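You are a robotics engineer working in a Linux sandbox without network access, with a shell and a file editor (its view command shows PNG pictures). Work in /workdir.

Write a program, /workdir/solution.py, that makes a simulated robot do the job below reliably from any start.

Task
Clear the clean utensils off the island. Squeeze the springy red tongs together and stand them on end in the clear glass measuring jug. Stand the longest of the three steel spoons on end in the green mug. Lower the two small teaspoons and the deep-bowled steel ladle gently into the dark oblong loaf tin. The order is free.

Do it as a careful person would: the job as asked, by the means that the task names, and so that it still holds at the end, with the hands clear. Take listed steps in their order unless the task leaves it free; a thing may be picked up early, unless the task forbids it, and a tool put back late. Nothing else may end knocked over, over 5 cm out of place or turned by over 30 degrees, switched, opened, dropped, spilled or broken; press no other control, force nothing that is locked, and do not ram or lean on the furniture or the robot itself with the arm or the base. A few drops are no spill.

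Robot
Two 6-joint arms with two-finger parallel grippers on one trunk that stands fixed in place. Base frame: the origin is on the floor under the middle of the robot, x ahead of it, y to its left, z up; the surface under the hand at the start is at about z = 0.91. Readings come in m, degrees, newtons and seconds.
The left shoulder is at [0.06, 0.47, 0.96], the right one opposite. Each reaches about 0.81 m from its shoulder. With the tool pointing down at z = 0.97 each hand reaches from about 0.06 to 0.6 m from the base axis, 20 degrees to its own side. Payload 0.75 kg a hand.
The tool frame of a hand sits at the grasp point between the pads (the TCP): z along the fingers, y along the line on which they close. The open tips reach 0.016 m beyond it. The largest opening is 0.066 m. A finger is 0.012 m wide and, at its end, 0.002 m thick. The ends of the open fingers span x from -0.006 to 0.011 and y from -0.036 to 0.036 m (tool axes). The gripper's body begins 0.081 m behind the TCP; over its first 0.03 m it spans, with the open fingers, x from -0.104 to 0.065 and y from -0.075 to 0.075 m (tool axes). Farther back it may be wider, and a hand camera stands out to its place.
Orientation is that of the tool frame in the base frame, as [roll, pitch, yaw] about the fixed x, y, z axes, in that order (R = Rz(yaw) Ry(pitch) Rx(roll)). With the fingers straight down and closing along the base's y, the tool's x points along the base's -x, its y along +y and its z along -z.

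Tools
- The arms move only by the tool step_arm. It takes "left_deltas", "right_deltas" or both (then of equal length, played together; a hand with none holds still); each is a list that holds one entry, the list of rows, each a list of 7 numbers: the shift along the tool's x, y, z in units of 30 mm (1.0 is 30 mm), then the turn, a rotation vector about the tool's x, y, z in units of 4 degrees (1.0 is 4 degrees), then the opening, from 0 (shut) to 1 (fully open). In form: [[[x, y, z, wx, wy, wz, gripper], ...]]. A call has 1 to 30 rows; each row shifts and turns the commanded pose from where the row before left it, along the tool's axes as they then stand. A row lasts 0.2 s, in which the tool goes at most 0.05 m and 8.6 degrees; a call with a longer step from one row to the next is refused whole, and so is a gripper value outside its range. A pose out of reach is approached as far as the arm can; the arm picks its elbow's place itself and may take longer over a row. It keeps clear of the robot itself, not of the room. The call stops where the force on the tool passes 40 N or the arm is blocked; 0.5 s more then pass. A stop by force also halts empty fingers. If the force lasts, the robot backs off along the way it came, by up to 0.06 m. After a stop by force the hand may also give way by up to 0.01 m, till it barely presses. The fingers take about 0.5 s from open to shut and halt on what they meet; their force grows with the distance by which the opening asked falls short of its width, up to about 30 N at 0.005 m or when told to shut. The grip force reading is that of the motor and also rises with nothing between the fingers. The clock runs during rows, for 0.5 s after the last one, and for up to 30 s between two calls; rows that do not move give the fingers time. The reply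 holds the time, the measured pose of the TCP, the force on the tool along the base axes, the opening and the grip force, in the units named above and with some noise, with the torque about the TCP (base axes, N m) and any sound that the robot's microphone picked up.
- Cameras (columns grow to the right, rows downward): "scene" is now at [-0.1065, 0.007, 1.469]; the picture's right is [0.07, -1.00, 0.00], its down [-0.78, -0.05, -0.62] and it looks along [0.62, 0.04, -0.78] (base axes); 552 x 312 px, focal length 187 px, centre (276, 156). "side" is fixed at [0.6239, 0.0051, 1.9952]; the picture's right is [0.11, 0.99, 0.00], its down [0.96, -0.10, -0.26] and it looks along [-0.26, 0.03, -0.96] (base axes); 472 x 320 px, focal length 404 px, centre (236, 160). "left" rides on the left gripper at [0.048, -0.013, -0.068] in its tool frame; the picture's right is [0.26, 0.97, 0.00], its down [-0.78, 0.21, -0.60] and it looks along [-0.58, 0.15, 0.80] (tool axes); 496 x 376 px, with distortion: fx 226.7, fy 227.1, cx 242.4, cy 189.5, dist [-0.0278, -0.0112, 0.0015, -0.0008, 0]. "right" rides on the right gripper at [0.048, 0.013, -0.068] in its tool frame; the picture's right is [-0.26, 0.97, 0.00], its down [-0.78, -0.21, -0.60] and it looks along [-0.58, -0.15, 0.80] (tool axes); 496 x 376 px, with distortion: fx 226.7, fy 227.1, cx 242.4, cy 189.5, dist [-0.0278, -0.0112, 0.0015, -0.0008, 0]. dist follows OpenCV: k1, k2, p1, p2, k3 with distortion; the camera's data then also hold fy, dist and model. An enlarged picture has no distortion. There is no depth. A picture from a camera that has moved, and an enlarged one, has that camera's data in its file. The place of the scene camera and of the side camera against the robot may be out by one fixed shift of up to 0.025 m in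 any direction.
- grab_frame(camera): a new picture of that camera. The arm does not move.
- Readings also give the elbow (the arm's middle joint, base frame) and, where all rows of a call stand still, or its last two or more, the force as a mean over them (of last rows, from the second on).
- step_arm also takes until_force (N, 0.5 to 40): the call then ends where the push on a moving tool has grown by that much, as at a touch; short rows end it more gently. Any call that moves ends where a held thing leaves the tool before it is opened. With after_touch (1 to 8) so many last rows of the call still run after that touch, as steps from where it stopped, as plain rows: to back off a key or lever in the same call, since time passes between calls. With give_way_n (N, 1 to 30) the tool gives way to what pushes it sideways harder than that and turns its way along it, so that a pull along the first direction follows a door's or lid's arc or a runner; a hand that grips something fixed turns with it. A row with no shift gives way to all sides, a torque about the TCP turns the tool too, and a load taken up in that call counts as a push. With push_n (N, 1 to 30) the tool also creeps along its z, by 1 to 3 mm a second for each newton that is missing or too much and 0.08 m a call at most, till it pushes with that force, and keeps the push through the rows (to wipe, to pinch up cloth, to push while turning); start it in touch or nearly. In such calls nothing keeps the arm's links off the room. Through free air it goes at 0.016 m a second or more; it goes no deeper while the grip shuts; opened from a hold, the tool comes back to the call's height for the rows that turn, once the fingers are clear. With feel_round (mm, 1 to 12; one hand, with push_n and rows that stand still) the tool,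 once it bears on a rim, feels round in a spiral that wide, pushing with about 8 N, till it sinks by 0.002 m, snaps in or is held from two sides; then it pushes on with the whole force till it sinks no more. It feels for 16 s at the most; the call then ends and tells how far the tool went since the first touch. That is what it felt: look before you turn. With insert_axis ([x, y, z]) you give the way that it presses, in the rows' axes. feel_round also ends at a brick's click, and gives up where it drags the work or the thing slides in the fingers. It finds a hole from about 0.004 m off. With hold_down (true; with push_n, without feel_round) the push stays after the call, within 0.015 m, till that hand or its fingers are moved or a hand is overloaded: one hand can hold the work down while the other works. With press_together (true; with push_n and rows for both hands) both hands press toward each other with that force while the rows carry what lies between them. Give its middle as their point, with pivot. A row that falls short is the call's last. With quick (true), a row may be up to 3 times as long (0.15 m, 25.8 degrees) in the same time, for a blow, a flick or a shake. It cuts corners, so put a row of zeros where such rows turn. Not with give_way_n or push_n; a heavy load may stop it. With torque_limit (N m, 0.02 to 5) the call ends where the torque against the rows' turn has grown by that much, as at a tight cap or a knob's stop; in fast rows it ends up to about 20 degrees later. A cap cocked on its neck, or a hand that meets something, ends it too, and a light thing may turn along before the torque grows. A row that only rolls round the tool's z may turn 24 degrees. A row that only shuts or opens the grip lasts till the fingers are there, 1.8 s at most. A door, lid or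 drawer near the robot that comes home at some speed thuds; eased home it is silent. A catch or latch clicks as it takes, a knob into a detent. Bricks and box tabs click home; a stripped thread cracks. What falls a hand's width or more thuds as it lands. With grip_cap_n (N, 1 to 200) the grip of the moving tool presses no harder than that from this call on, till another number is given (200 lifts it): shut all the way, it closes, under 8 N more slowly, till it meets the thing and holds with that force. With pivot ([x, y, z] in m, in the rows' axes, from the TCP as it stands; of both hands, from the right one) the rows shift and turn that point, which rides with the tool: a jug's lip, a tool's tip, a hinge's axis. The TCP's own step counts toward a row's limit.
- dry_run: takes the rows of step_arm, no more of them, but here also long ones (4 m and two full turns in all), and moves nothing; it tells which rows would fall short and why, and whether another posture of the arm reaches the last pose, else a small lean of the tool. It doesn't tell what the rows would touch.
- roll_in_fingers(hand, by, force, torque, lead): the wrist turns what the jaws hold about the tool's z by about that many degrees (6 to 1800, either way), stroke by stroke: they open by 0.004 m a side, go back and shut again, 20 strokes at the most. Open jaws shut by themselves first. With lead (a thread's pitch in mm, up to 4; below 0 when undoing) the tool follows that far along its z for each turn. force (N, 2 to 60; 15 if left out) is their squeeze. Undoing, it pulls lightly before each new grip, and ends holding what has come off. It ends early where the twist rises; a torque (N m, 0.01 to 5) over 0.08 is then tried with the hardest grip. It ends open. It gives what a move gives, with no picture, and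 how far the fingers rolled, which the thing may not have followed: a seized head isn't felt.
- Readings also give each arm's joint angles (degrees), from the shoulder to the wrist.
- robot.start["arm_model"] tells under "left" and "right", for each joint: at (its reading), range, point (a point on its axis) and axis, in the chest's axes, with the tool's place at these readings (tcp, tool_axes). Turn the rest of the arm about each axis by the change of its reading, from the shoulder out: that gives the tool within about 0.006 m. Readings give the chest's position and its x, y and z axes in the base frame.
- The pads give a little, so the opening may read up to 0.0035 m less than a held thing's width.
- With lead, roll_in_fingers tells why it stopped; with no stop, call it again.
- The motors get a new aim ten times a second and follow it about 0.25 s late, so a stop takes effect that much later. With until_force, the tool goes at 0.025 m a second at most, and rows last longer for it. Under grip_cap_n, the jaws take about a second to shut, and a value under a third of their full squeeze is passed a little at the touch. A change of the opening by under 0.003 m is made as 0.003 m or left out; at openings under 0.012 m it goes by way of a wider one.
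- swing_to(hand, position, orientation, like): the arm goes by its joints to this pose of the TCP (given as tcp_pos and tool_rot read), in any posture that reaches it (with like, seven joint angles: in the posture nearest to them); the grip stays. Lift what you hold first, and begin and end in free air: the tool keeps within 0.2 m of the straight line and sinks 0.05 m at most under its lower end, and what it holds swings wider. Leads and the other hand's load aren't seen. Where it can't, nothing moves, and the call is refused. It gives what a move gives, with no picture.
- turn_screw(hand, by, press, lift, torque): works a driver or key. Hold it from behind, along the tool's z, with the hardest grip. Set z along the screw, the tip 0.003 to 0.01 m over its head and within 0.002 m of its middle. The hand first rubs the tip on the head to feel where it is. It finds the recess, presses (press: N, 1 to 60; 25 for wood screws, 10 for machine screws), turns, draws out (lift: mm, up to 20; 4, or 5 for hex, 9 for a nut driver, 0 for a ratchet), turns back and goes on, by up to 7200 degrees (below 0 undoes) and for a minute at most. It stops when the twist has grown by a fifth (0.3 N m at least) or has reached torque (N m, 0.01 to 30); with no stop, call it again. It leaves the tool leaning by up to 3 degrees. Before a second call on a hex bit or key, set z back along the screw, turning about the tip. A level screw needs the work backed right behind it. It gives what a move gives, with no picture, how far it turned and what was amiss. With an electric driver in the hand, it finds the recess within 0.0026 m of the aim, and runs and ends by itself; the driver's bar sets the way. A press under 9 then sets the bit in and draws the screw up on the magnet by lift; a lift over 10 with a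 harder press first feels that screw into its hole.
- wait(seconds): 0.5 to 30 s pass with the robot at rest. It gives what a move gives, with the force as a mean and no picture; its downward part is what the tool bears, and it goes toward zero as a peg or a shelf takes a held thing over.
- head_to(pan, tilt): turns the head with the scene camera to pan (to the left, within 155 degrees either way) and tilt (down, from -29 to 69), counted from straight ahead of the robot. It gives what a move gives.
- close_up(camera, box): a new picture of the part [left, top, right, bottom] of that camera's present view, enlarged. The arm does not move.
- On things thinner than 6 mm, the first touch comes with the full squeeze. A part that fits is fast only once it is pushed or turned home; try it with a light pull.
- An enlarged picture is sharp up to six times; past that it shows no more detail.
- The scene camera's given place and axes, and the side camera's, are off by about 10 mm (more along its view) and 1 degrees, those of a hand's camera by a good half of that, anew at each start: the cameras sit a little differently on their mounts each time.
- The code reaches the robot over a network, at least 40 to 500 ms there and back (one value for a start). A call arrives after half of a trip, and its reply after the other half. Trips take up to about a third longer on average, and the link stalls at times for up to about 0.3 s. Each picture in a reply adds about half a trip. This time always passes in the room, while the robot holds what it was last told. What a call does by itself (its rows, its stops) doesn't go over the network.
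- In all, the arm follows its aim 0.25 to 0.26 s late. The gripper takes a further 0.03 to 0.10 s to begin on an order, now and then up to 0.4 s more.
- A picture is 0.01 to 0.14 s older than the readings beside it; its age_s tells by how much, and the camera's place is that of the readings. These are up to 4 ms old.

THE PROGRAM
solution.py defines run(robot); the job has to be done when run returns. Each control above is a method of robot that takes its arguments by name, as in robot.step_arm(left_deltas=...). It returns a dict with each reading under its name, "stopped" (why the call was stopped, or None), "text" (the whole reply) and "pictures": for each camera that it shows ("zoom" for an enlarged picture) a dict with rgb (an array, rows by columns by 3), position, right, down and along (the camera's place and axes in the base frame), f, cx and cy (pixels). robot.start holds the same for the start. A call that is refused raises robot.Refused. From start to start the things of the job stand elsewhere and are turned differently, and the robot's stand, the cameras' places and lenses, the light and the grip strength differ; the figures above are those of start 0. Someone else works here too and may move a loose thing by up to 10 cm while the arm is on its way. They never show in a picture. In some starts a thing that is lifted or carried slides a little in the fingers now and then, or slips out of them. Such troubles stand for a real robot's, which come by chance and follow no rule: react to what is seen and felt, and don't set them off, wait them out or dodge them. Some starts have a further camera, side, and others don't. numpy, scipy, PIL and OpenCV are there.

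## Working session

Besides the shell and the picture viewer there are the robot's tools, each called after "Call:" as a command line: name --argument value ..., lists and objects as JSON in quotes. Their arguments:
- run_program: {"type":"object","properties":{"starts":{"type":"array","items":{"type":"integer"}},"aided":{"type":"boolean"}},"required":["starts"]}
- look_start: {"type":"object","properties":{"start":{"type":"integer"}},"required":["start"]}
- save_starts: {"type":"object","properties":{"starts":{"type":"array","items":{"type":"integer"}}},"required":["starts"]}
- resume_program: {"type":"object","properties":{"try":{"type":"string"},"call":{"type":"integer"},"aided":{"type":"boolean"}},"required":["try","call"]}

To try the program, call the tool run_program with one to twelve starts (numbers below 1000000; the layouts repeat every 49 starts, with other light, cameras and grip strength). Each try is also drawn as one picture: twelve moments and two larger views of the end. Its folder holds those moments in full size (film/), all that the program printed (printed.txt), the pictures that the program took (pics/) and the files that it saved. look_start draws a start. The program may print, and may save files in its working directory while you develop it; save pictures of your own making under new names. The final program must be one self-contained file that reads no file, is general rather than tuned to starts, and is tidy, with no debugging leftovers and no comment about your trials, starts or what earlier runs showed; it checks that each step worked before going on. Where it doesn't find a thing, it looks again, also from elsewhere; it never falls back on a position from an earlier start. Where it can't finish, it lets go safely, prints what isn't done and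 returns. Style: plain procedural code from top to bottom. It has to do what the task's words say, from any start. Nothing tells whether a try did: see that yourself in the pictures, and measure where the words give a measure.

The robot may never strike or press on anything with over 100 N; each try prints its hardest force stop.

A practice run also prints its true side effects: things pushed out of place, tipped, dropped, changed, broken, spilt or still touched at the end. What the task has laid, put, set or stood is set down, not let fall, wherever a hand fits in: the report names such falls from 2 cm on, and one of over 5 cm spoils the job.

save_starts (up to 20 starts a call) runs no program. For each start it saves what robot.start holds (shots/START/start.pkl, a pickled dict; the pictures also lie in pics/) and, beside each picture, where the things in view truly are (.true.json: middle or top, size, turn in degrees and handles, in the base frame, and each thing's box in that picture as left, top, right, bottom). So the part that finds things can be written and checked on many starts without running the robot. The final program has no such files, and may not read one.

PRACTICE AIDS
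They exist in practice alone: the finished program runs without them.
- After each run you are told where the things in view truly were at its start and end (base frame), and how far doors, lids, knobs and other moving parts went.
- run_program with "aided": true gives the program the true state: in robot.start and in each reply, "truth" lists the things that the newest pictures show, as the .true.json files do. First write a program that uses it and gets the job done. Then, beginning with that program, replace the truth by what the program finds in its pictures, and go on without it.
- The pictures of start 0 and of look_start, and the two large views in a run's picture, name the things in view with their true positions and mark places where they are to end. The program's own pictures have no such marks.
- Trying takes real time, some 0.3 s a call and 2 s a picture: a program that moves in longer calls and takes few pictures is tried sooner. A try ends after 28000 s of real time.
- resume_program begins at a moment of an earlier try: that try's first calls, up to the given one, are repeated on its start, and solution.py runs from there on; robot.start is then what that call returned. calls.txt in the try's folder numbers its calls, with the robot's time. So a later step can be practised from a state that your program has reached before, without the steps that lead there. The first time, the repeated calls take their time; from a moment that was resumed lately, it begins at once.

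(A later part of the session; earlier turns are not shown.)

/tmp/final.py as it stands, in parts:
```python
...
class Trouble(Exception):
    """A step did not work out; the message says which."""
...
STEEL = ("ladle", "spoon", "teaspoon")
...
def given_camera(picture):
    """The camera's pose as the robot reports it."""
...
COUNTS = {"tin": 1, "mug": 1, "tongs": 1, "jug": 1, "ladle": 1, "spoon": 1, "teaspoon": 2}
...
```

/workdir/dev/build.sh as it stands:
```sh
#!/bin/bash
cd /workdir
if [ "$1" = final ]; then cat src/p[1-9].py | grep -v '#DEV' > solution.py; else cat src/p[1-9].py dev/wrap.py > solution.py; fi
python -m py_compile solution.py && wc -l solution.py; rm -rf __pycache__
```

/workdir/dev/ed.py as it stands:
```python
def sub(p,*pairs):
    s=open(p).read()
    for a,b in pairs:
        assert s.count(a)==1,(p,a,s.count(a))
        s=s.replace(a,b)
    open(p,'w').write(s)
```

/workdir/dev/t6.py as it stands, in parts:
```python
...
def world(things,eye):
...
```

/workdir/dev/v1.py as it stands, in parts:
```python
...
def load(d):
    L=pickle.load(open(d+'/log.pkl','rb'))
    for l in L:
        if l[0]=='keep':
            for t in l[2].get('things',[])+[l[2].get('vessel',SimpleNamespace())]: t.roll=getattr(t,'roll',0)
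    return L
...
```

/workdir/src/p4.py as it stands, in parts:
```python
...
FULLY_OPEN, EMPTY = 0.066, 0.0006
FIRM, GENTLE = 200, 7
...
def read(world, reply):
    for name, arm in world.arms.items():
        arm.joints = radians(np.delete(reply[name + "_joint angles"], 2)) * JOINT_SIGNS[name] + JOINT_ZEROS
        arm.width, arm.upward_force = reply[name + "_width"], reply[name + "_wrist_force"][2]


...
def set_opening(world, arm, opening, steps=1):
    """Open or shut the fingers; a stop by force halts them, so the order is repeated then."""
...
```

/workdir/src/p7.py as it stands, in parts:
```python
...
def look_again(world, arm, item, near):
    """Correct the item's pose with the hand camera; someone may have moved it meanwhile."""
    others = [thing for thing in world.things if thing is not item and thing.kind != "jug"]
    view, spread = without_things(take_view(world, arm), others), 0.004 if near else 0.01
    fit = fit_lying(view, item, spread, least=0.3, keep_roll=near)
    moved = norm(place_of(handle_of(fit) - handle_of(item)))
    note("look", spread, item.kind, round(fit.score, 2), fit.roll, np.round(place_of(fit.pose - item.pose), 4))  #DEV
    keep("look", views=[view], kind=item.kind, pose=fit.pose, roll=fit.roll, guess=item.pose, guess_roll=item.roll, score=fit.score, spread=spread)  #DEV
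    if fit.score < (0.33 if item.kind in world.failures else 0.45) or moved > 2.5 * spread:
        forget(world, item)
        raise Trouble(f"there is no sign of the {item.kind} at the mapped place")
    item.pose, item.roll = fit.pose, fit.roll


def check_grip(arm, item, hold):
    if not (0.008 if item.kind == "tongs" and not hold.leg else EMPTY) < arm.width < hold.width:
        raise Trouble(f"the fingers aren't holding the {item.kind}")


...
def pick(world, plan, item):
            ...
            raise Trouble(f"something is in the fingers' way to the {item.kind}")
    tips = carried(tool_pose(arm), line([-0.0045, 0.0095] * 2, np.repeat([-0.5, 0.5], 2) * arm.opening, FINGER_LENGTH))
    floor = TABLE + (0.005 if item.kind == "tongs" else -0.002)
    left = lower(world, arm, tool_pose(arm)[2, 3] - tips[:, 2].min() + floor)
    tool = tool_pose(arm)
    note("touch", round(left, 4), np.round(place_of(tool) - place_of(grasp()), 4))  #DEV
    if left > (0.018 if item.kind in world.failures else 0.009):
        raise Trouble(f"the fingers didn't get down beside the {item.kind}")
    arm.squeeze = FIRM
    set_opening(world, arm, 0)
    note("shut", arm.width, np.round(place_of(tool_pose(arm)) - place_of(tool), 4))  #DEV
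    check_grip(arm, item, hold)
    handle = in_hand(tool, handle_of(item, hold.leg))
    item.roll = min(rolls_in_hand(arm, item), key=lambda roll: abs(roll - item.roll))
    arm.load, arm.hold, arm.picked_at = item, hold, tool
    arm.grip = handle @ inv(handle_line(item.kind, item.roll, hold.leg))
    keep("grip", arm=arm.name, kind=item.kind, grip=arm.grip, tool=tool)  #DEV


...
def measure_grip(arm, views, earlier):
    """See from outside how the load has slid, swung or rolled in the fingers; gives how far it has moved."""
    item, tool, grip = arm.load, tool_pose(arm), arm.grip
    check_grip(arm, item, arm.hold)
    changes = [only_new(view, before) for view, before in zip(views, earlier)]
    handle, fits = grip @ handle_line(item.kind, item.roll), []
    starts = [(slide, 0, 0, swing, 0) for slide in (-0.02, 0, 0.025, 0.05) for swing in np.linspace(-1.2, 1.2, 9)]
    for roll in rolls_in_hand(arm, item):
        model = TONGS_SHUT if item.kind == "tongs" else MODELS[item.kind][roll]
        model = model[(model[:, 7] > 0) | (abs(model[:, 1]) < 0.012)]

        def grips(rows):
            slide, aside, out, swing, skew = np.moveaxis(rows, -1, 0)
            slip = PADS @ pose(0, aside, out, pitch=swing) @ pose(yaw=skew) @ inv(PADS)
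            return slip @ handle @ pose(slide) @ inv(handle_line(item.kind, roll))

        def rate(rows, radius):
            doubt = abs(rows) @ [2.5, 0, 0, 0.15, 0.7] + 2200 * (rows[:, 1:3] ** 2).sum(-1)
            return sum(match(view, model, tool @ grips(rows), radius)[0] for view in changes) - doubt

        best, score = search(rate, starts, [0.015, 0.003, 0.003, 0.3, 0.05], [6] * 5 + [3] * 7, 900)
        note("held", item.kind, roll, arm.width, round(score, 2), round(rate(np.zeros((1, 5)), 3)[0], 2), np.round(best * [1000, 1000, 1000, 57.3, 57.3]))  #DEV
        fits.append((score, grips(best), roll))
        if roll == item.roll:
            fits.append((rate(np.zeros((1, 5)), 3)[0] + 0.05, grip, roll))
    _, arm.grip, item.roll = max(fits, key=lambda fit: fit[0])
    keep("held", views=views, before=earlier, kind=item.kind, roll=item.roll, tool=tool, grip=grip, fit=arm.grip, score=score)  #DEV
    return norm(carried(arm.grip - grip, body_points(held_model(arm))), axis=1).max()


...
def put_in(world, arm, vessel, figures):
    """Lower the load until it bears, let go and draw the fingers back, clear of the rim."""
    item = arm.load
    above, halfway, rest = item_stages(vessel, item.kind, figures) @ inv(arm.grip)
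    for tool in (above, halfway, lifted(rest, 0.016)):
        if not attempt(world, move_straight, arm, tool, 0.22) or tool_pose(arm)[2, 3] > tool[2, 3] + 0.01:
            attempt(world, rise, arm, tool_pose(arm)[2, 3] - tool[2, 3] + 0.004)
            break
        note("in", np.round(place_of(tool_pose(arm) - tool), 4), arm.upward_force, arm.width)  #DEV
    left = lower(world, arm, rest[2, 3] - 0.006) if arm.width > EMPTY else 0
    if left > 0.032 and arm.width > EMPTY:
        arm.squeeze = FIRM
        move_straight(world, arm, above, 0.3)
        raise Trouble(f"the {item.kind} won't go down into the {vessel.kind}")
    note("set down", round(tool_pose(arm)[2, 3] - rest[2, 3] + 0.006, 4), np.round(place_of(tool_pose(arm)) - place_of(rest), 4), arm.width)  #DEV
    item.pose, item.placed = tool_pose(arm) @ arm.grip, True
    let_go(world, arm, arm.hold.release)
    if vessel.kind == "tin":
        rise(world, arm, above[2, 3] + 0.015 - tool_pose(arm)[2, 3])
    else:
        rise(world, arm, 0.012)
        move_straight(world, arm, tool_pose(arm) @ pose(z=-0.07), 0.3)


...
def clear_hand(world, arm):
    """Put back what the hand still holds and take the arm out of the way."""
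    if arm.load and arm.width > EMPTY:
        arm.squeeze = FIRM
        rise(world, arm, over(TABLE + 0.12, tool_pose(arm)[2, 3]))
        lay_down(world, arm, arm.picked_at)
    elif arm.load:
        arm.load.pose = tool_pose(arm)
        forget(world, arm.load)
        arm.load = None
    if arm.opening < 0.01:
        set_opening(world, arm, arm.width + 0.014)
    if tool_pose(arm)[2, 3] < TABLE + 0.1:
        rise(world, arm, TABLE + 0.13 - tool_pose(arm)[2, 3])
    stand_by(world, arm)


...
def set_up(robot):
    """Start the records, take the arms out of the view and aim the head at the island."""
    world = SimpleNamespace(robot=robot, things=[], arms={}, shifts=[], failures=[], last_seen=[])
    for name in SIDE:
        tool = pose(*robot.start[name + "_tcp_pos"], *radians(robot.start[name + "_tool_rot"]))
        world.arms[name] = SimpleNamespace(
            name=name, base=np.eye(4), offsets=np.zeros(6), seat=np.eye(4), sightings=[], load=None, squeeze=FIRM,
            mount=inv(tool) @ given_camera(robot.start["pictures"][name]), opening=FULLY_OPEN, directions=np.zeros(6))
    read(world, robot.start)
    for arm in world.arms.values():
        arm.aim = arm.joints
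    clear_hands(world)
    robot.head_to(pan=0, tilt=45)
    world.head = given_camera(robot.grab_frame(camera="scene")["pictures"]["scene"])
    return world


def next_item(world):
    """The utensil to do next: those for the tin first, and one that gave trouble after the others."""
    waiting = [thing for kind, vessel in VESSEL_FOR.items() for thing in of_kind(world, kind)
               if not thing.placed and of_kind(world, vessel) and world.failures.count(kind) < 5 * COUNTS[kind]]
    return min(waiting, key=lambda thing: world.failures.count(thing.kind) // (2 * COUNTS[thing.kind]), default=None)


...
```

```bash
cd /workdir && python - <<'E'
exec(open('dev/ed.py').read())
sub('src/p4.py',('''            arm.aim = arm.joints
            return reply["stopped"]''','''            arm.aim = arm.joints
            arm.slipped |= "left the tool" in reply["stopped"]
            return reply["stopped"]'''))
sub('src/p7.py',('''    if fit.score < (0.33 if item.kind in world.failures else 0.45) or moved > 2.5 * spread:
''','''    least, farthest = (0.33, 3.5 * spread) if item.kind in world.failures else (0.45, 2.5 * spread)
    if fit.score < least or moved > farthest:
'''),
('''def check_grip(arm, item, hold):
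    if not (0.008 if item.kind == "tongs" and not hold.leg else EMPTY) < arm.width < hold.width:
        raise Trouble(f"the fingers aren't holding the {item.kind}")
''','''def may_hold(arm, item):
    """A thin steel handle can sink into the pads until the fingers read shut."""
    return arm.width > EMPTY or (item.kind in STEEL and not arm.slipped)


def check_grip(arm, item, hold):
    by_one_leg = item.kind == "tongs" and not hold.leg and arm.width < 0.008
    if not may_hold(arm, item) or by_one_leg or arm.width > hold.width:
        raise Trouble(f"the fingers aren't holding the {item.kind}")
'''),
('''    arm.squeeze = FIRM
    set_opening(world, arm, 0)
''','''    arm.squeeze, arm.slipped = FIRM, False
    set_opening(world, arm, 0)
'''),
('''    _, arm.grip, item.roll = max(fits, key=lambda fit: fit[0])
''','''    if arm.width < EMPTY and max(fit[0] for fit in fits) < 0.75:
        raise Trouble(f"there is no sign of the {item.kind} in the fingers")
    _, arm.grip, item.roll = max(fits, key=lambda fit: fit[0])
'''),
('''rest[2, 3] - 0.006) if arm.width > EMPTY else 0
    if left > 0.032 and arm.width > EMPTY:''','''rest[2, 3] - 0.006) if may_hold(arm, item) else 0
    if left > 0.032 and may_hold(arm, item):'''),
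('''    if arm.load and arm.width > EMPTY:
''','''    if arm.load and may_hold(arm, arm.load):
'''),
('''            name=name, base=np.eye(4), offsets=np.zeros(6), seat=np.eye(4), sightings=[], load=None, squeeze=FIRM,
            mount=inv(tool) @ given_camera(robot.start["pictures"][name]), opening=FULLY_OPEN, directions=np.zeros(6))
''','''            name=name, base=np.eye(4), offsets=np.zeros(6), seat=np.eye(4), sightings=[], directions=np.zeros(6),
            mount=inv(tool) @ given_camera(robot.start["pictures"][name]),
            opening=FULLY_OPEN, squeeze=FIRM, load=None, slipped=False)
'''),
('world.failures.count(kind) < 5 * COUNTS[kind]','world.failures.count(kind) < 7 * COUNTS[kind]'))
E
dev/build.sh; cat src/p[1-9].py | grep -v '#DEV' > /tmp/final.py; python dev/lint.py; grep -n "EMPTY" src/*.py
```

```text
1524 solution.py
no doc: ['place_of', 'lifted', 'shoulder', 'line', 'tin_model', 'mug_model', 'jug_model', 'new_thing', 'model_of', 'body_points', 'handle_of', 'pixels_of', 'outline', 'is_calibrated', 'read', 'move_straight', 'rise', 'held_model', 'arms_reaching', 'hand_camera', 'without_fingers', 'without_arm', 'retaken', 'of_kind', 'missing', 'check_grip', 'let_go', 'clear_hands']
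undefined set()
src/p4.py:3:FULLY_OPEN, EMPTY = 0.066, 0.0006
src/p7.py:20:    return arm.width > EMPTY or (item.kind in STEEL and not arm.slipped)
src/p7.py:109:    if arm.width < EMPTY and max(fit[0] for fit in fits) < 0.75:
```

Call:
run_program --starts '[119,121,122,123,124,125]' --aided true

```text
start 119: the program ran to its end; ended at 378 s after 247 calls; force stops 0; side effects: none; picture: runs/026_start119/film.png
truly, at the start (base frame, m): tongs middle [0.405, -0.285, 0.925], turned 90.0 degrees; measuring jug top [0.58, -0.18, 0.917], turned -90.0 degrees; spoon middle [0.39, 0.03, 0.919], turned -90.0 degrees; mug top [0.634, -0.002, 0.917], turned 44.0 degrees; teaspoon middle [0.504, 0.145, 0.917], turned -134.0 degrees; loaf tin middle [0.3, -0.18, 0.945], turned -90.0 degrees; teaspoon middle [0.299, 0.051, 0.917], turned 49.0 degrees; sauce ladle middle [0.521, -0.358, 0.94], turned 72.0 degrees; torch gas knob middle [0.525, 0.595, 1.058], turned to 0.0 degrees (shut 0.0, open 90.0); torch igniter middle [0.514, 0.625, 1.03], slid to -0.0 (shut 0.0, open 0.005); kitchen torch middle [0.534, 0.569, 0.98], turned -70.0 degrees; baked custard middle [0.56, 0.465, 0.934], turned -60.0 degrees; sugar bowl middle [0.545, 0.35, 0.946], turned -90.0 degrees; measuring jug middle [0.58, -0.157, 0.969], turned -90.0 degrees; kitchen timer dial middle [0.665, 0.43, 0.958], turned to 0.0 degrees (shut 0.0, open 355.0); kitchen timer middle [0.665, 0.43, 0.927], turned -100.0 degrees
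truly, at the end (base frame, m): tongs middle [0.623, -0.186, 1.051], turned -174.0 degrees; measuring jug top [0.58, -0.18, 0.917], turned -90.0 degrees; spoon middle [0.661, -0.005, 0.992], turned 174.0 degrees; mug top [0.634, -0.002, 0.917], turned 44.0 degrees; teaspoon middle [0.283, -0.151, 0.921], turned -90.0 degrees; loaf tin middle [0.299, -0.18, 0.945], turned -90.0 degrees; teaspoon middle [0.328, -0.184, 0.921], turned 97.0 degrees; sauce ladle middle [0.313, -0.179, 0.94], turned 89.0 degrees; torch gas knob middle [0.525, 0.595, 1.058], turned to 0.0 degrees (shut 0.0, open 90.0); torch igniter middle [0.514, 0.625, 1.03], slid to -0.0 (shut 0.0, open 0.005); kitchen torch middle [0.534, 0.569, 0.98], turned -70.0 degrees; sugar bowl middle [0.545, 0.35, 0.946], turned -90.0 degrees; baked custard middle [0.56, 0.465, 0.934], turned -60.0 degrees
truly, parts that move: torch gas knob turns from 0 (shut) to 90 (open) degrees: 0 at the start, 0 to 0 on the way, 0 at the end; torch igniter slides from 0 (shut) to 5 (open) mm: -0 at the start, -0 to -0 on the way, -0 at the end; kitchen timer dial turns from 0 (shut) to 355 (open) degrees: 0 at the start, 0 to 0 on the way, 0 at the end
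Setback: there is no sign of the teaspoon at the mapped place.

start 121: the program ran to its end; ended at 388 s after 246 calls; force stops 0; side effects: none; picture: runs/026_start121/film.png
truly, at the start (base frame, m): tongs middle [0.47, -0.14, 0.925], turned 94.0 degrees; measuring jug top [0.63, -0.03, 0.917], turned -90.0 degrees; spoon middle [0.521, 0.162, 0.919], turned 89.0 degrees; mug top [0.668, 0.162, 0.917], turned 4.0 degrees; teaspoon middle [0.545, 0.337, 0.917], turned -15.0 degrees; loaf tin middle [0.327, -0.043, 0.945], turned -96.0 degrees; teaspoon middle [0.35, 0.258, 0.917], turned 156.0 degrees; sauce ladle middle [0.581, -0.244, 0.94], turned -81.0 degrees; measuring jug middle [0.63, -0.007, 0.969], turned -90.0 degrees; mug middle [0.686, 0.163, 0.957], turned 4.0 degrees; split vanilla pod middle [0.655, 0.279, 0.912], turned -98.0 degrees
truly, at the end (base frame, m): tongs middle [0.647, -0.045, 1.053], turned 149.0 degrees; measuring jug top [0.63, -0.03, 0.917], turned -90.0 degrees; spoon middle [0.683, 0.139, 0.993], turned 134.0 degrees; mug top [0.668, 0.162, 0.917], turned 4.0 degrees; teaspoon middle [0.322, -0.042, 0.921], turned -103.0 degrees; loaf tin middle [0.328, -0.043, 0.945], turned -96.0 degrees; teaspoon middle [0.346, -0.047, 0.921], turned 83.0 degrees; sauce ladle middle [0.345, -0.039, 0.941], turned -94.0 degrees; sugar bowl middle [0.597, 0.505, 0.946], turned -88.0 degrees
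truly, parts that move: torch gas knob turns from 0 (shut) to 90 (open) degrees: 0 at the start, 0 to 0 on the way, 0 at the end; kitchen timer dial turns from 0 (shut) to 355 (open) degrees: 0 at the start, 0 to 0 on the way, 0 at the end
Setback: there is no sign of the teaspoon at the mapped place.

start 122: the program ran to its end; ended at 485 s after 262 calls; force stops 0; side effects: none; picture: runs/026_start122/film.png
truly, at the start (base frame, m): tongs middle [0.459, -0.179, 0.925], turned -88.0 degrees; measuring jug top [0.63, -0.03, 0.917], turned -90.0 degrees; spoon middle [0.44, 0.18, 0.919], turned -90.0 degrees; mug top [0.575, 0.176, 0.917], turned 174.0 degrees; teaspoon middle [0.532, 0.327, 0.917], turned -91.0 degrees; loaf tin middle [0.35, -0.03, 0.945], turned -90.0 degrees; teaspoon middle [0.33, 0.275, 0.917], turned 117.0 degrees; sauce ladle middle [0.565, -0.225, 0.94], turned -96.0 degrees; mug middle [0.557, 0.178, 0.957], turned 174.0 degrees
truly, at the end (base frame, m): tongs middle [0.641, -0.023, 1.054], turned -100.0 degrees; measuring jug top [0.63, -0.03, 0.917], turned -90.0 degrees; spoon middle [0.602, 0.173, 0.993], turned -180.0 degrees; mug top [0.575, 0.176, 0.917], turned 174.0 degrees; teaspoon middle [0.325, -0.03, 0.921], turned -85.0 degrees; loaf tin middle [0.352, -0.031, 0.945], turned -90.0 degrees; teaspoon middle [0.374, -0.032, 0.921], turned 89.0 degrees; sauce ladle middle [0.36, -0.026, 0.942], turned -88.0 degrees; sugar bowl middle [0.595, 0.5, 0.946], turned -90.0 degrees
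truly, parts that move: torch gas knob turns from 0 (shut) to 90 (open) degrees: 0 at the start, 0 to 0 on the way, 0 at the end; kitchen timer dial turns from 0 (shut) to 355 (open) degrees: 0 at the start, 0 to 0 on the way, 0 at the end
Setback: there is no sign of the teaspoon at the mapped place.
Setback: there is no sign of the tongs at the mapped place.

start 123: the program ran to its end; ended at 427 s after 237 calls; force stops 0; side effects: none; picture: runs/026_start123/film.png
truly, at the start (base frame, m): tongs middle [0.475, -0.089, 0.925], turned -79.0 degrees; measuring jug top [0.63, -0.03, 0.917], turned -90.0 degrees; spoon middle [0.44, 0.18, 0.919], turned -90.0 degrees; mug top [0.689, 0.172, 0.917], turned -91.0 degrees; teaspoon middle [0.534, 0.301, 0.917], turned 65.0 degrees; loaf tin middle [0.329, -0.033, 0.945], turned -89.0 degrees; teaspoon middle [0.332, 0.321, 0.917], turned -160.0 degrees; sauce ladle middle [0.58, -0.23, 0.94], turned 90.0 degrees
truly, at the end (base frame, m): tongs middle [0.64, -0.026, 1.054], turned -100.0 degrees; measuring jug top [0.63, -0.03, 0.917], turned -90.0 degrees; spoon middle [0.716, 0.163, 0.993], turned 174.0 degrees; mug top [0.689, 0.172, 0.917], turned -91.0 degrees; teaspoon middle [0.348, -0.032, 0.921], turned 93.0 degrees; loaf tin middle [0.331, -0.032, 0.945], turned -88.0 degrees; teaspoon middle [0.295, -0.04, 0.921], turned -83.0 degrees; sauce ladle middle [0.337, -0.035, 0.933], turned 98.0 degrees; sugar bowl middle [0.595, 0.5, 0.946], turned -90.0 degrees; torch gas knob middle [0.575, 0.745, 1.058], turned to 0.0 degrees (shut 0.0, open 90.0); baked custard middle [0.61, 0.615, 0.934], turned -60.0 degrees; kitchen torch middle [0.584, 0.719, 0.98], turned -70.0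 degrees
truly, parts that move: torch gas knob turns from 0 (shut) to 90 (open) degrees: 0 at the start, 0 to 0 on the way, 0 at the end; kitchen timer dial turns from 0 (shut) to 355 (open) degrees: 0 at the start, 0 to 0 on the way, 0 at the end; torch igniter slides from 0 (shut) to 5 (open) mm: -0 at the start, -0 to -0 on the way, -0 at the end

start 124: the program ran to its end; ended at 478 s after 249 calls; force stops 0; side effects: none; picture: runs/026_start124/film.png
truly, at the start (base frame, m): tongs middle [0.405, -0.135, 0.925], turned 90.0 degrees; measuring jug top [0.58, -0.03, 0.917], turned -90.0 degrees; spoon middle [0.39, 0.18, 0.919], turned -90.0 degrees; mug top [0.537, 0.136, 0.917], turned -179.0 degrees; teaspoon middle [0.49, 0.268, 0.917], turned -74.0 degrees; loaf tin middle [0.284, -0.016, 0.945], turned -93.0 degrees; teaspoon middle [0.278, 0.181, 0.917], turned -33.0 degrees; sauce ladle middle [0.522, -0.226, 0.94], turned 71.0 degrees; mug middle [0.519, 0.136, 0.957], turned -179.0 degrees; measuring jug middle [0.58, -0.007, 0.969], turned -90.0 degrees
truly, at the end (base frame, m): tongs middle [0.548, -0.058, 1.05], turned 27.0 degrees; measuring jug top [0.58, -0.03, 0.917], turned -90.0 degrees; spoon middle [0.565, 0.129, 0.994], turned 167.0 degrees; mug top [0.537, 0.136, 0.917], turned -178.0 degrees; teaspoon middle [0.307, -0.018, 0.921], turned -92.0 degrees; loaf tin middle [0.285, -0.016, 0.945], turned -93.0 degrees; teaspoon middle [0.262, -0.015, 0.921], turned -92.0 degrees; sauce ladle middle [0.285, -0.018, 0.944], turned 87.0 degrees; sugar bowl middle [0.545, 0.5, 0.946], turned -90.0 degrees; torch gas knob middle [0.525, 0.745, 1.058], turned to 0.0 degrees (shut 0.0, open 90.0); baked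 custard middle [0.56, 0.615, 0.934], turned -60.0 degrees; kitchen torch middle [0.534, 0.719, 0.98], turned -70.0 degrees
truly, parts that move: torch gas knob turns from 0 (shut) to 90 (open) degrees: 0 at the start, 0 to 0 on the way, 0 at the end; torch igniter slides from 0 (shut) to 5 (open) mm: -0 at the start, -0 to -0 on the way, -0 at the end; kitchen timer dial turns from 0 (shut) to 355 (open) degrees: 0 at the start, 0 to 0 on the way, 0 at the end
Setback: there is no sign of the teaspoon at the mapped place.

start 125: the program ran to its end; ended at 408 s after 254 calls; force stops 0; side effects: none; picture: runs/026_start125/film.png
truly, at the start (base frame, m): tongs middle [0.455, -0.035, 0.925], turned 90.0 degrees; measuring jug top [0.63, 0.07, 0.917], turned -90.0 degrees; spoon middle [0.44, 0.28, 0.919], turned -90.0 degrees; mug top [0.705, 0.272, 0.917], turned 79.0 degrees; teaspoon middle [0.494, 0.307, 0.917], turned 86.0 degrees; loaf tin middle [0.333, 0.012, 0.945], turned 87.0 degrees; teaspoon middle [0.328, 0.25, 0.917], turned -48.0 degrees; sauce ladle middle [0.561, -0.136, 0.94], turned -116.0 degrees; measuring jug middle [0.63, 0.093, 0.969], turned -90.0 degrees
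truly, at the end (base frame, m): tongs middle [0.646, 0.029, 1.049], turned 126.0 degrees; measuring jug top [0.63, 0.07, 0.917], turned -90.0 degrees; spoon middle [0.732, 0.272, 0.993], turned -179.0 degrees; mug top [0.705, 0.272, 0.917], turned 79.0 degrees; teaspoon middle [0.309, 0.014, 0.921], turned 83.0 degrees; loaf tin middle [0.334, 0.011, 0.945], turned 87.0 degrees; teaspoon middle [0.359, 0.014, 0.921], turned -94.0 degrees; sauce ladle middle [0.332, 0.016, 0.944], turned -93.0 degrees; sugar bowl middle [0.595, 0.6, 0.946], turned -90.0 degrees
truly, parts that move: kitchen timer dial turns from 0 (shut) to 355 (open) degrees: 0 at the start, 0 to 0 on the way, 0 at the end
```

```bash
cd /workdir && export OMP_NUM_THREADS=1 && python dev/au.py runs/026_*; for s in 121 122 119 124; do echo == $s; grep -B3 -A12 TROUBLE runs/026_start$s/notes.txt | grep -v -E " (lower|sighting) " | cut -c1-170; done
```

```text
026_start119 | falls tea 3 tea 0 lad 12 spo 18 ton 1 | 
026_start121 | falls tea 1 tea 1 lad 9 spo 6 ton 0 | sugar bowl 4mm@112(teaspoon:down)
026_start122 | falls tea 1 tea 1 lad 5 spo 7 ton -1 | 
026_start123 | falls tea 0 tea 1 lad 1 spo 14 ton -1 | 
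026_start124 | falls tea 0 tea 1 lad 0 spo 6 ton 1 | 
026_start125 | falls tea 1 tea 0 lad 0 spo 4 ton 3 | 
== 121
52 way None [0 0] 0 0.0
54 look 0.01 teaspoon 0.77 0 [0.0029 0.0021 0.    ]
56 look 0.004 teaspoon 0.0 0 [ 0.0013 -0.0293  0.    ]
56 TROUBLE there is no sign of the teaspoon at the mapped place
57 way None [0.05 0.  ] 0 0.0
58 way None [0 0] 0 0.0
61 there tin 0.81 1.0 0.0006
61 there mug 0.87 1.0 0.0014
61 there tongs 0.91 0.86 0.0025
61 there jug 0.64 1.0 0.0037
61 there ladle 0.63 1.0 0.0031
61 there spoon 0.68 1.0 0.0013
61 there teaspoon 0.61 1.0 0.0002
62 find teaspoon None [(0.69), (0.59), (0.57), (0.43)] [(0.69)] (array([0.561, 0.418, 0.91 ]), 0)
62 plan teaspoon 2.2 0.3 ('left', 0, (-0.008), array([ 8., -0., -1.]))
62 way None [0 0] 0 0.0
== 122
54 way None [0 0] 0 0.0
56 look 0.01 teaspoon 0.68 0 [-0.0022 -0.      0.    ]
58 look 0.004 teaspoon 0.01 0 [-0.0252  0.0026  0.    ]
58 TROUBLE there is no sign of the teaspoon at the mapped place
59 way None [0.    0.025] 0 0.0
60 way None [0 0] 0 0.0
63 there tin 0.75 1.0 0.0005
63 there mug 0.84 1.0 0.0015
63 there tongs 0.88 0.53 0.0009
63 there jug 0.67 1.0 0.003
63 there ladle 0.59 1.0 0.0028
63 there spoon 0.73 0.76 0.0021
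63 there teaspoon 0.68 1.0 0.0004
64 find teaspoon None [(0.66), (0.51), (0.47), (0.37)] [(0.75)] (array([0.627, 0.35 , 0.91 ]), 0)
64 plan teaspoon 2.0 0.1 ('left', 0, (-0.007), array([ 5., -0., -0.]))
64 way None [0 0] 0 0.0
--
215 way None [0 0] 0 0.0
217 look 0.01 tongs 0.71 0 [-0.0038 -0.0062  0.    ]
219 look 0.004 tongs 0.69 0 [0.0002 0.0106 0.    ]
219 TROUBLE there is no sign of the tongs at the mapped place
219 way None [0 0] 0 0.0
221 way None [0.025 0.   ] 0 0.0
224 there tin 0.79 1.0 0.0027
224 there jug 0.67 1.0 0.0024
225 find tongs None [(0.6), (0.36), (0.31), (0.31)] [(0.61)] (array([ 0.454, -0.202,  0.91 ]), 0)
225 plan tongs 16.6 9.2 ('right', 0, (-0.001), array([ 5., -8.,  6.]))
225 way None [0 0] 0 0.0
230 sidestep [0. 0. 0.] 0.0 0.0 0.0146 0.0146
230 way None [0 0] 0 0.0
232 look 0.01 tongs 0.84 0 [-0.0022  0.0011  0.    ]
234 look 0.004 tongs 0.84 0 [ 0.0012 -0.0009  0.    ]
235 down [ 0.0015 -0.0026 -0.0011]
== 119
54 way None [0 0] 0 0.0
56 look 0.01 teaspoon 0.78 0 [-0.0024 -0.0006  0.    ]
58 look 0.004 teaspoon 0.46 0 [ 0.0194 -0.0157  0.    ]
58 TROUBLE there is no sign of the teaspoon at the mapped place
59 way None [0 0] 0 0.0
60 way None [0 0] 0 0.0
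63 there tin 0.77 1.0 0.0016
63 there mug 0.87 1.0 0.0025
63 there tongs 0.93 0.64 0.001
63 there jug 0.68 1.0 0.0038
63 there ladle 0.53 1.0 0.0041
63 there spoon 0.69 0.88 0.001
63 there teaspoon 0.7 1.0 0.0007
64 find teaspoon None [(0.78), (0.77), (0.68), (0.67)] [(0.76)] (array([0.507, 0.053, 0.91 ]), 0)
64 plan teaspoon 1.8 0.1 ('right', 1, (-0.008), array([-4.,  1.,  1.]))
64 way None [0 0] 0 0.0
== 124
53 way None [0 0] 0 0.0
55 look 0.01 teaspoon 0.68 0 [-0.0002 -0.0015  0.    ]
57 look 0.004 teaspoon 0.17 0 [-0.0008  0.0085  0.    ]
57 TROUBLE there is no sign of the teaspoon at the mapped place
58 way None [0.08 0.  ] 0 0.0
59 way None [0 0] 0 0.0
62 there tin 0.77 1.0 0.0001
62 there mug 0.86 1.0 0.0014
62 there tongs 0.92 0.78 0.0014
62 there jug 0.65 1.0 0.0025
62 there ladle 0.59 1.0 0.0009
62 there spoon 0.77 0.73 0.0008
62 there teaspoon 0.64 0.95 0.0002
63 find teaspoon None [(0.75), (0.65), (0.45), (0.39)] [(0.83)] (array([0.458, 0.35 , 0.91 ]), 0)
63 plan teaspoon 1.7 0.0 ('left', 1, (-0.009), array([0., 0., 0.]))
63 way None [0 0] 0 0.0
```

```bash
cd /workdir && export OMP_NUM_THREADS=1 && sed -n '/^62 plan/,/^125 /p' runs/026_start121/notes.txt | grep -v -E " (sighting|there) " | cut -c1-170 | head -70; python - <<'E'
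import pickle,numpy as np
L=[l for l in pickle.load(open('runs/026_start121/log.pkl','rb')) if l[0]!='keep']
last=None
for i,(n,kw,r) in enumerate(L):
    for t in r.get('truth',[]):
        if t['name']=='sugar bowl':
            s={k:v for k,v in t.items() if k not in('name','box','boxes')}
            if str(s)!=last: print(i+1,n,s,r.get('left_tcp_pos'),r.get('left_tool_rot'))
            last=str(s)
E
ls runs/026_start121/pics | sed -n 1,200p | tr '\n' ' '
```

```text
62 plan teaspoon 2.2 0.3 ('left', 0, (-0.008), array([ 8., -0., -1.]))
62 way None [0 0] 0 0.0
67 sidestep [0. 0. 0.] 0.0 0.0 0.035 0.035
67 way None [0 0] 0 0.0
69 look 0.01 teaspoon 0.71 0 [-0.0008  0.      0.    ]
71 look 0.004 teaspoon 0.7 0 [ 0.0008 -0.0003  0.    ]
72 down [-0.0007 -0.0025 -0.0011]
73 down [0.0014 0.0021 0.0018]
74 lower 0.0057 0.0068 7.2 0.0319
75 lower 0.0057 0.0057 6.9 0.0319
76 lower 0.0048 0.0026 12.1 0.0319
77 lower 0.0022 -0.0 18.6 0.0315
78 relieved 0.0044 10.6
78 touch 0.001 [ 0.0012  0.0027 -0.0008]
79 shut 0.0053 [-0.0009 -0.0013  0.0006]
79 sidestep [0. 0. 0.] 0.0 0.0 0.035 0.035
82 held teaspoon 0 0.0053 1.51 1.35 [ 0.  0. -2.  0. -0.]
82 placing 2.0 [-0.    -0.016  0.001 -0.135 -0.   ]
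82 way teaspoon [0.    0.025] 0 0.0
85 held teaspoon 0 0.0053 0.77 0.64 [ 1. -2.  2. -0.  0.]
86 in [0.0007 0.0001 0.0023] 9.6 0.0053
87 in [ 0.0004  0.0013 -0.0006] 7.0 0.0053
88 in [ 0.0009 -0.0032 -0.0001] -4.8 0.0053
89 lower 0.0057 0.0087 3.8 0.0061
90 lower 0.0057 0.001 8.7 0.0061
91 lower 0.0057 0.0004 18.9 0.0061
92 relieved 0.01 9.6
92 set down 0.0113 [ 0.0007 -0.0023  0.0053] 0.0061
96 inside teaspoon 0.5 [-0.046 -0.009 -0.097 -0.64  -0.284]
96 way None [0 0] 0 0.0
97 way None [0 0] 0 0.0
100 plan teaspoon 2.1 0.3 ('left', 1, (-0.009), array([-9., -0., -0.]))
100 way None [0 0] 0 0.0
105 sidestep [0. 0. 0.] 0.0 0.0 0.035 0.035
105 way None [0 0] 0 0.0
107 look 0.01 teaspoon 0.66 0 [0.0007 0.0029 0.    ]
109 look 0.004 teaspoon 0.6 0 [-0.002   0.0018  0.    ]
110 down [ 0.0002 -0.0013  0.0019]
111 down [0.0007 0.0006 0.0006]
112 lower 0.0057 0.0067 7.9 0.0319
113 lower 0.0057 0.0057 12.9 0.0319
114 lower 0.0039 0.0001 18.1 0.0319
115 relieved 0.0038 14.2
115 touch 0.0026 [0.0017 0.0007 0.0006]
116 shut 0.0053 [-0.0009 -0.0048  0.0004]
116 sidestep [0. 0. 0.] 0.0 0.0 0.035 0.035
119 held teaspoon 0 0.0053 1.28 1.22 [ 1. -2. -1.  1. -3.]
119 placing 1.4 [0.001 0.016 0.009 0.097 3.132]
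119 way teaspoon [0.   0.05] 0 0.0
122 held teaspoon 0 0.0053 1.2 1.13 [-1.  0. -1. -2.  0.]
123 in [ 0.0022 -0.0008  0.0004] -9.2 0.0053
124 in [-0.004   0.0001 -0.0019] -4.3 0.0053
125 in [ 0.0063 -0.0004  0.0014] -8.3 0.0053
2 step_arm {'centre': [0.595, 0.5, 0.946], 'size': [0.096, 0.094, 0.072], 'yaw': -90.0, 'tilt': 0, 'foot_top_z': [0.91, 0.982]} [0.2962, 0.4431, 1.2348] [-171.0, 27.7, 114.3]
111 step_arm {'centre': [0.596, 0.503, 0.946], 'size': [0.096, 0.094, 0.072], 'yaw': -89.0, 'tilt': 0, 'foot_top_z': [0.91, 0.982]} [0.5734, 0.4171, 0.9395] [175.4, 7.7, 167.1]
112 step_arm {'centre': [0.596, 0.504, 0.946], 'size': [0.096, 0.094, 0.072], 'yaw': -89.0, 'tilt': 0, 'foot_top_z': [0.91, 0.982]} [0.5732, 0.4172, 0.9334] [175.3, 7.6, 167.0]
113 step_arm {'centre': [0.597, 0.505, 0.946], 'size': [0.096, 0.094, 0.072], 'yaw': -88.0, 'tilt': 0, 'foot_top_z': [0.91, 0.982]} [0.5744, 0.4171, 0.9273] [175.3, 7.6, 166.9]
000_left.json 000_left.png 000_right.json 000_right.png 000_scene.json 000_scene.png 000_side.json 000_side.png 005_scene.json 005_scene.png 006_zoom.json 006_zoom.png 007_zoom.json 007_zoom.png 008_zoom.json 008_zoom.png 009_zoom.json 009_zoom.png 010_zoom.json 010_zoom.png 011_zoom.json 011_zoom.png 012_zoom.json 012_zoom.png 013_zoom.json 013_zoom.png 014_zoom.json 014_zoom.png 015_zoom.json 015_zoom.png 017_zoom.json 017_zoom.png 018_zoom.json 018_zoom.png 019_zoom.json 019_zoom.png 021_zoom.json 021_zoom.png 022_zoom.json 022_zoom.png 024_zoom.json 024_zoom.png 027_left.json 027_left.png 030_left.json 030_left.png 034_left.json 034_left.png 037_left.json 037_left.png 039_left.json 039_left.png 042_left.json 042_left.png 044_right.json 044_right.png 047_right.json 047_right.png 051_right.json 051_right.png 054_right.json 054_right.png 056_right.json 056_right.png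 059_right.json 059_right.png 062_zoom.json 062_zoom.png 063_zoom.json 063_zoom.png 064_zoom.json 064_zoom.png 065_zoom.json 065_zoom.png 067_left.json 067_left.png 070_left.json 070_left.png 075_zoom.json 075_zoom.png 076_zoom.json 076_zoom.png 077_zoom.json 077_zoom.png 080_zoom.json 080_zoom.png 081_zoom.json 081_zoom.png 082_zoom.json 082_zoom.png 083_zoom.json 083_zoom.png 085_left.json 085_left.png 087_left.json 087_left.png 099_zoom.json 099_zoom.png 100_zoom.json 100_zoom.png 103_zoom.json 103_zoom.png 104_zoom.json 104_zoom.png 116_left.json 116_left.png 120_zoom.json 120_zoom.png 121_zoom.json 121_zoom.png 123_zoom.json 123_zoom.png 124_zoom.json 124_zoom.png 125_zoom.json 125_zoom.png 126_zoom.json 126_zoom.png 129_left.json 129_left.png 131_left.json 131_left.png 141_zoom.json 141_zoom.png 142_zoom.json 142_zoom.png 144_zoom.json 144_zoom.png 145_zoom.json 145_zoom.png 158_left.json 158_left.png 161_zoom.json 161_zoom.png 162_zoom.json 162_zoom.png 164_zoom.json 164_zoom.png 165_zoom.json 165_zoom.png 167_zoom.json 167_zoom.png 168_zoom.json 168_zoom.png 170_right.json 170_right.png 172_right.json 172_right.png 181_zoom.json 181_zoom.png 182_zoom.json 182_zoom.png 184_zoom.json 184_zoom.png 185_zoom.json 185_zoom.png 195_right.json 195_right.png 198_zoom.json 198_zoom.png 199_zoom.json 199_zoom.png 202_zoom.json 202_zoom.png 203_zoom.json 203_zoom.png 204_zoom.json 204_zoom.png 205_zoom.json 205_zoom.png 207_left.json 207_left.png 209_left.json 209_left.png 219_zoom.json 219_zoom.png 220_zoom.json 220_zoom.png 222_zoom.json 222_zoom.png 223_zoom.json 223_zoom.png 239_zoom.json 239_zoom.png 240_zoom.json 240_zoom.png 242_zoom.json 242_zoom.png 243_zoom.json 243_zoom.png 245_zoom.json 245_zoom.png 246_zoom.json 246_zoom.png 247_zoom.json 247_zoom.png 248_zoom.json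 248_zoom.png 250_right.json 250_right.png 
```

```bash
cd /workdir && python - <<'E'
from PIL import Image
d='runs/026_start121/pics/'
ims=[Image.open(d+n+'.png').convert('RGB') for n in ('062_zoom','085_left','087_left','104_zoom','116_left','100_zoom')]
W=Image.new('RGB',(1650,760))
for i,m in enumerate(ims): W.paste(m,((i%3)*550,(i//3)*380))
W.save('/tmp/m.png')
E
```

```text
(no output)
```

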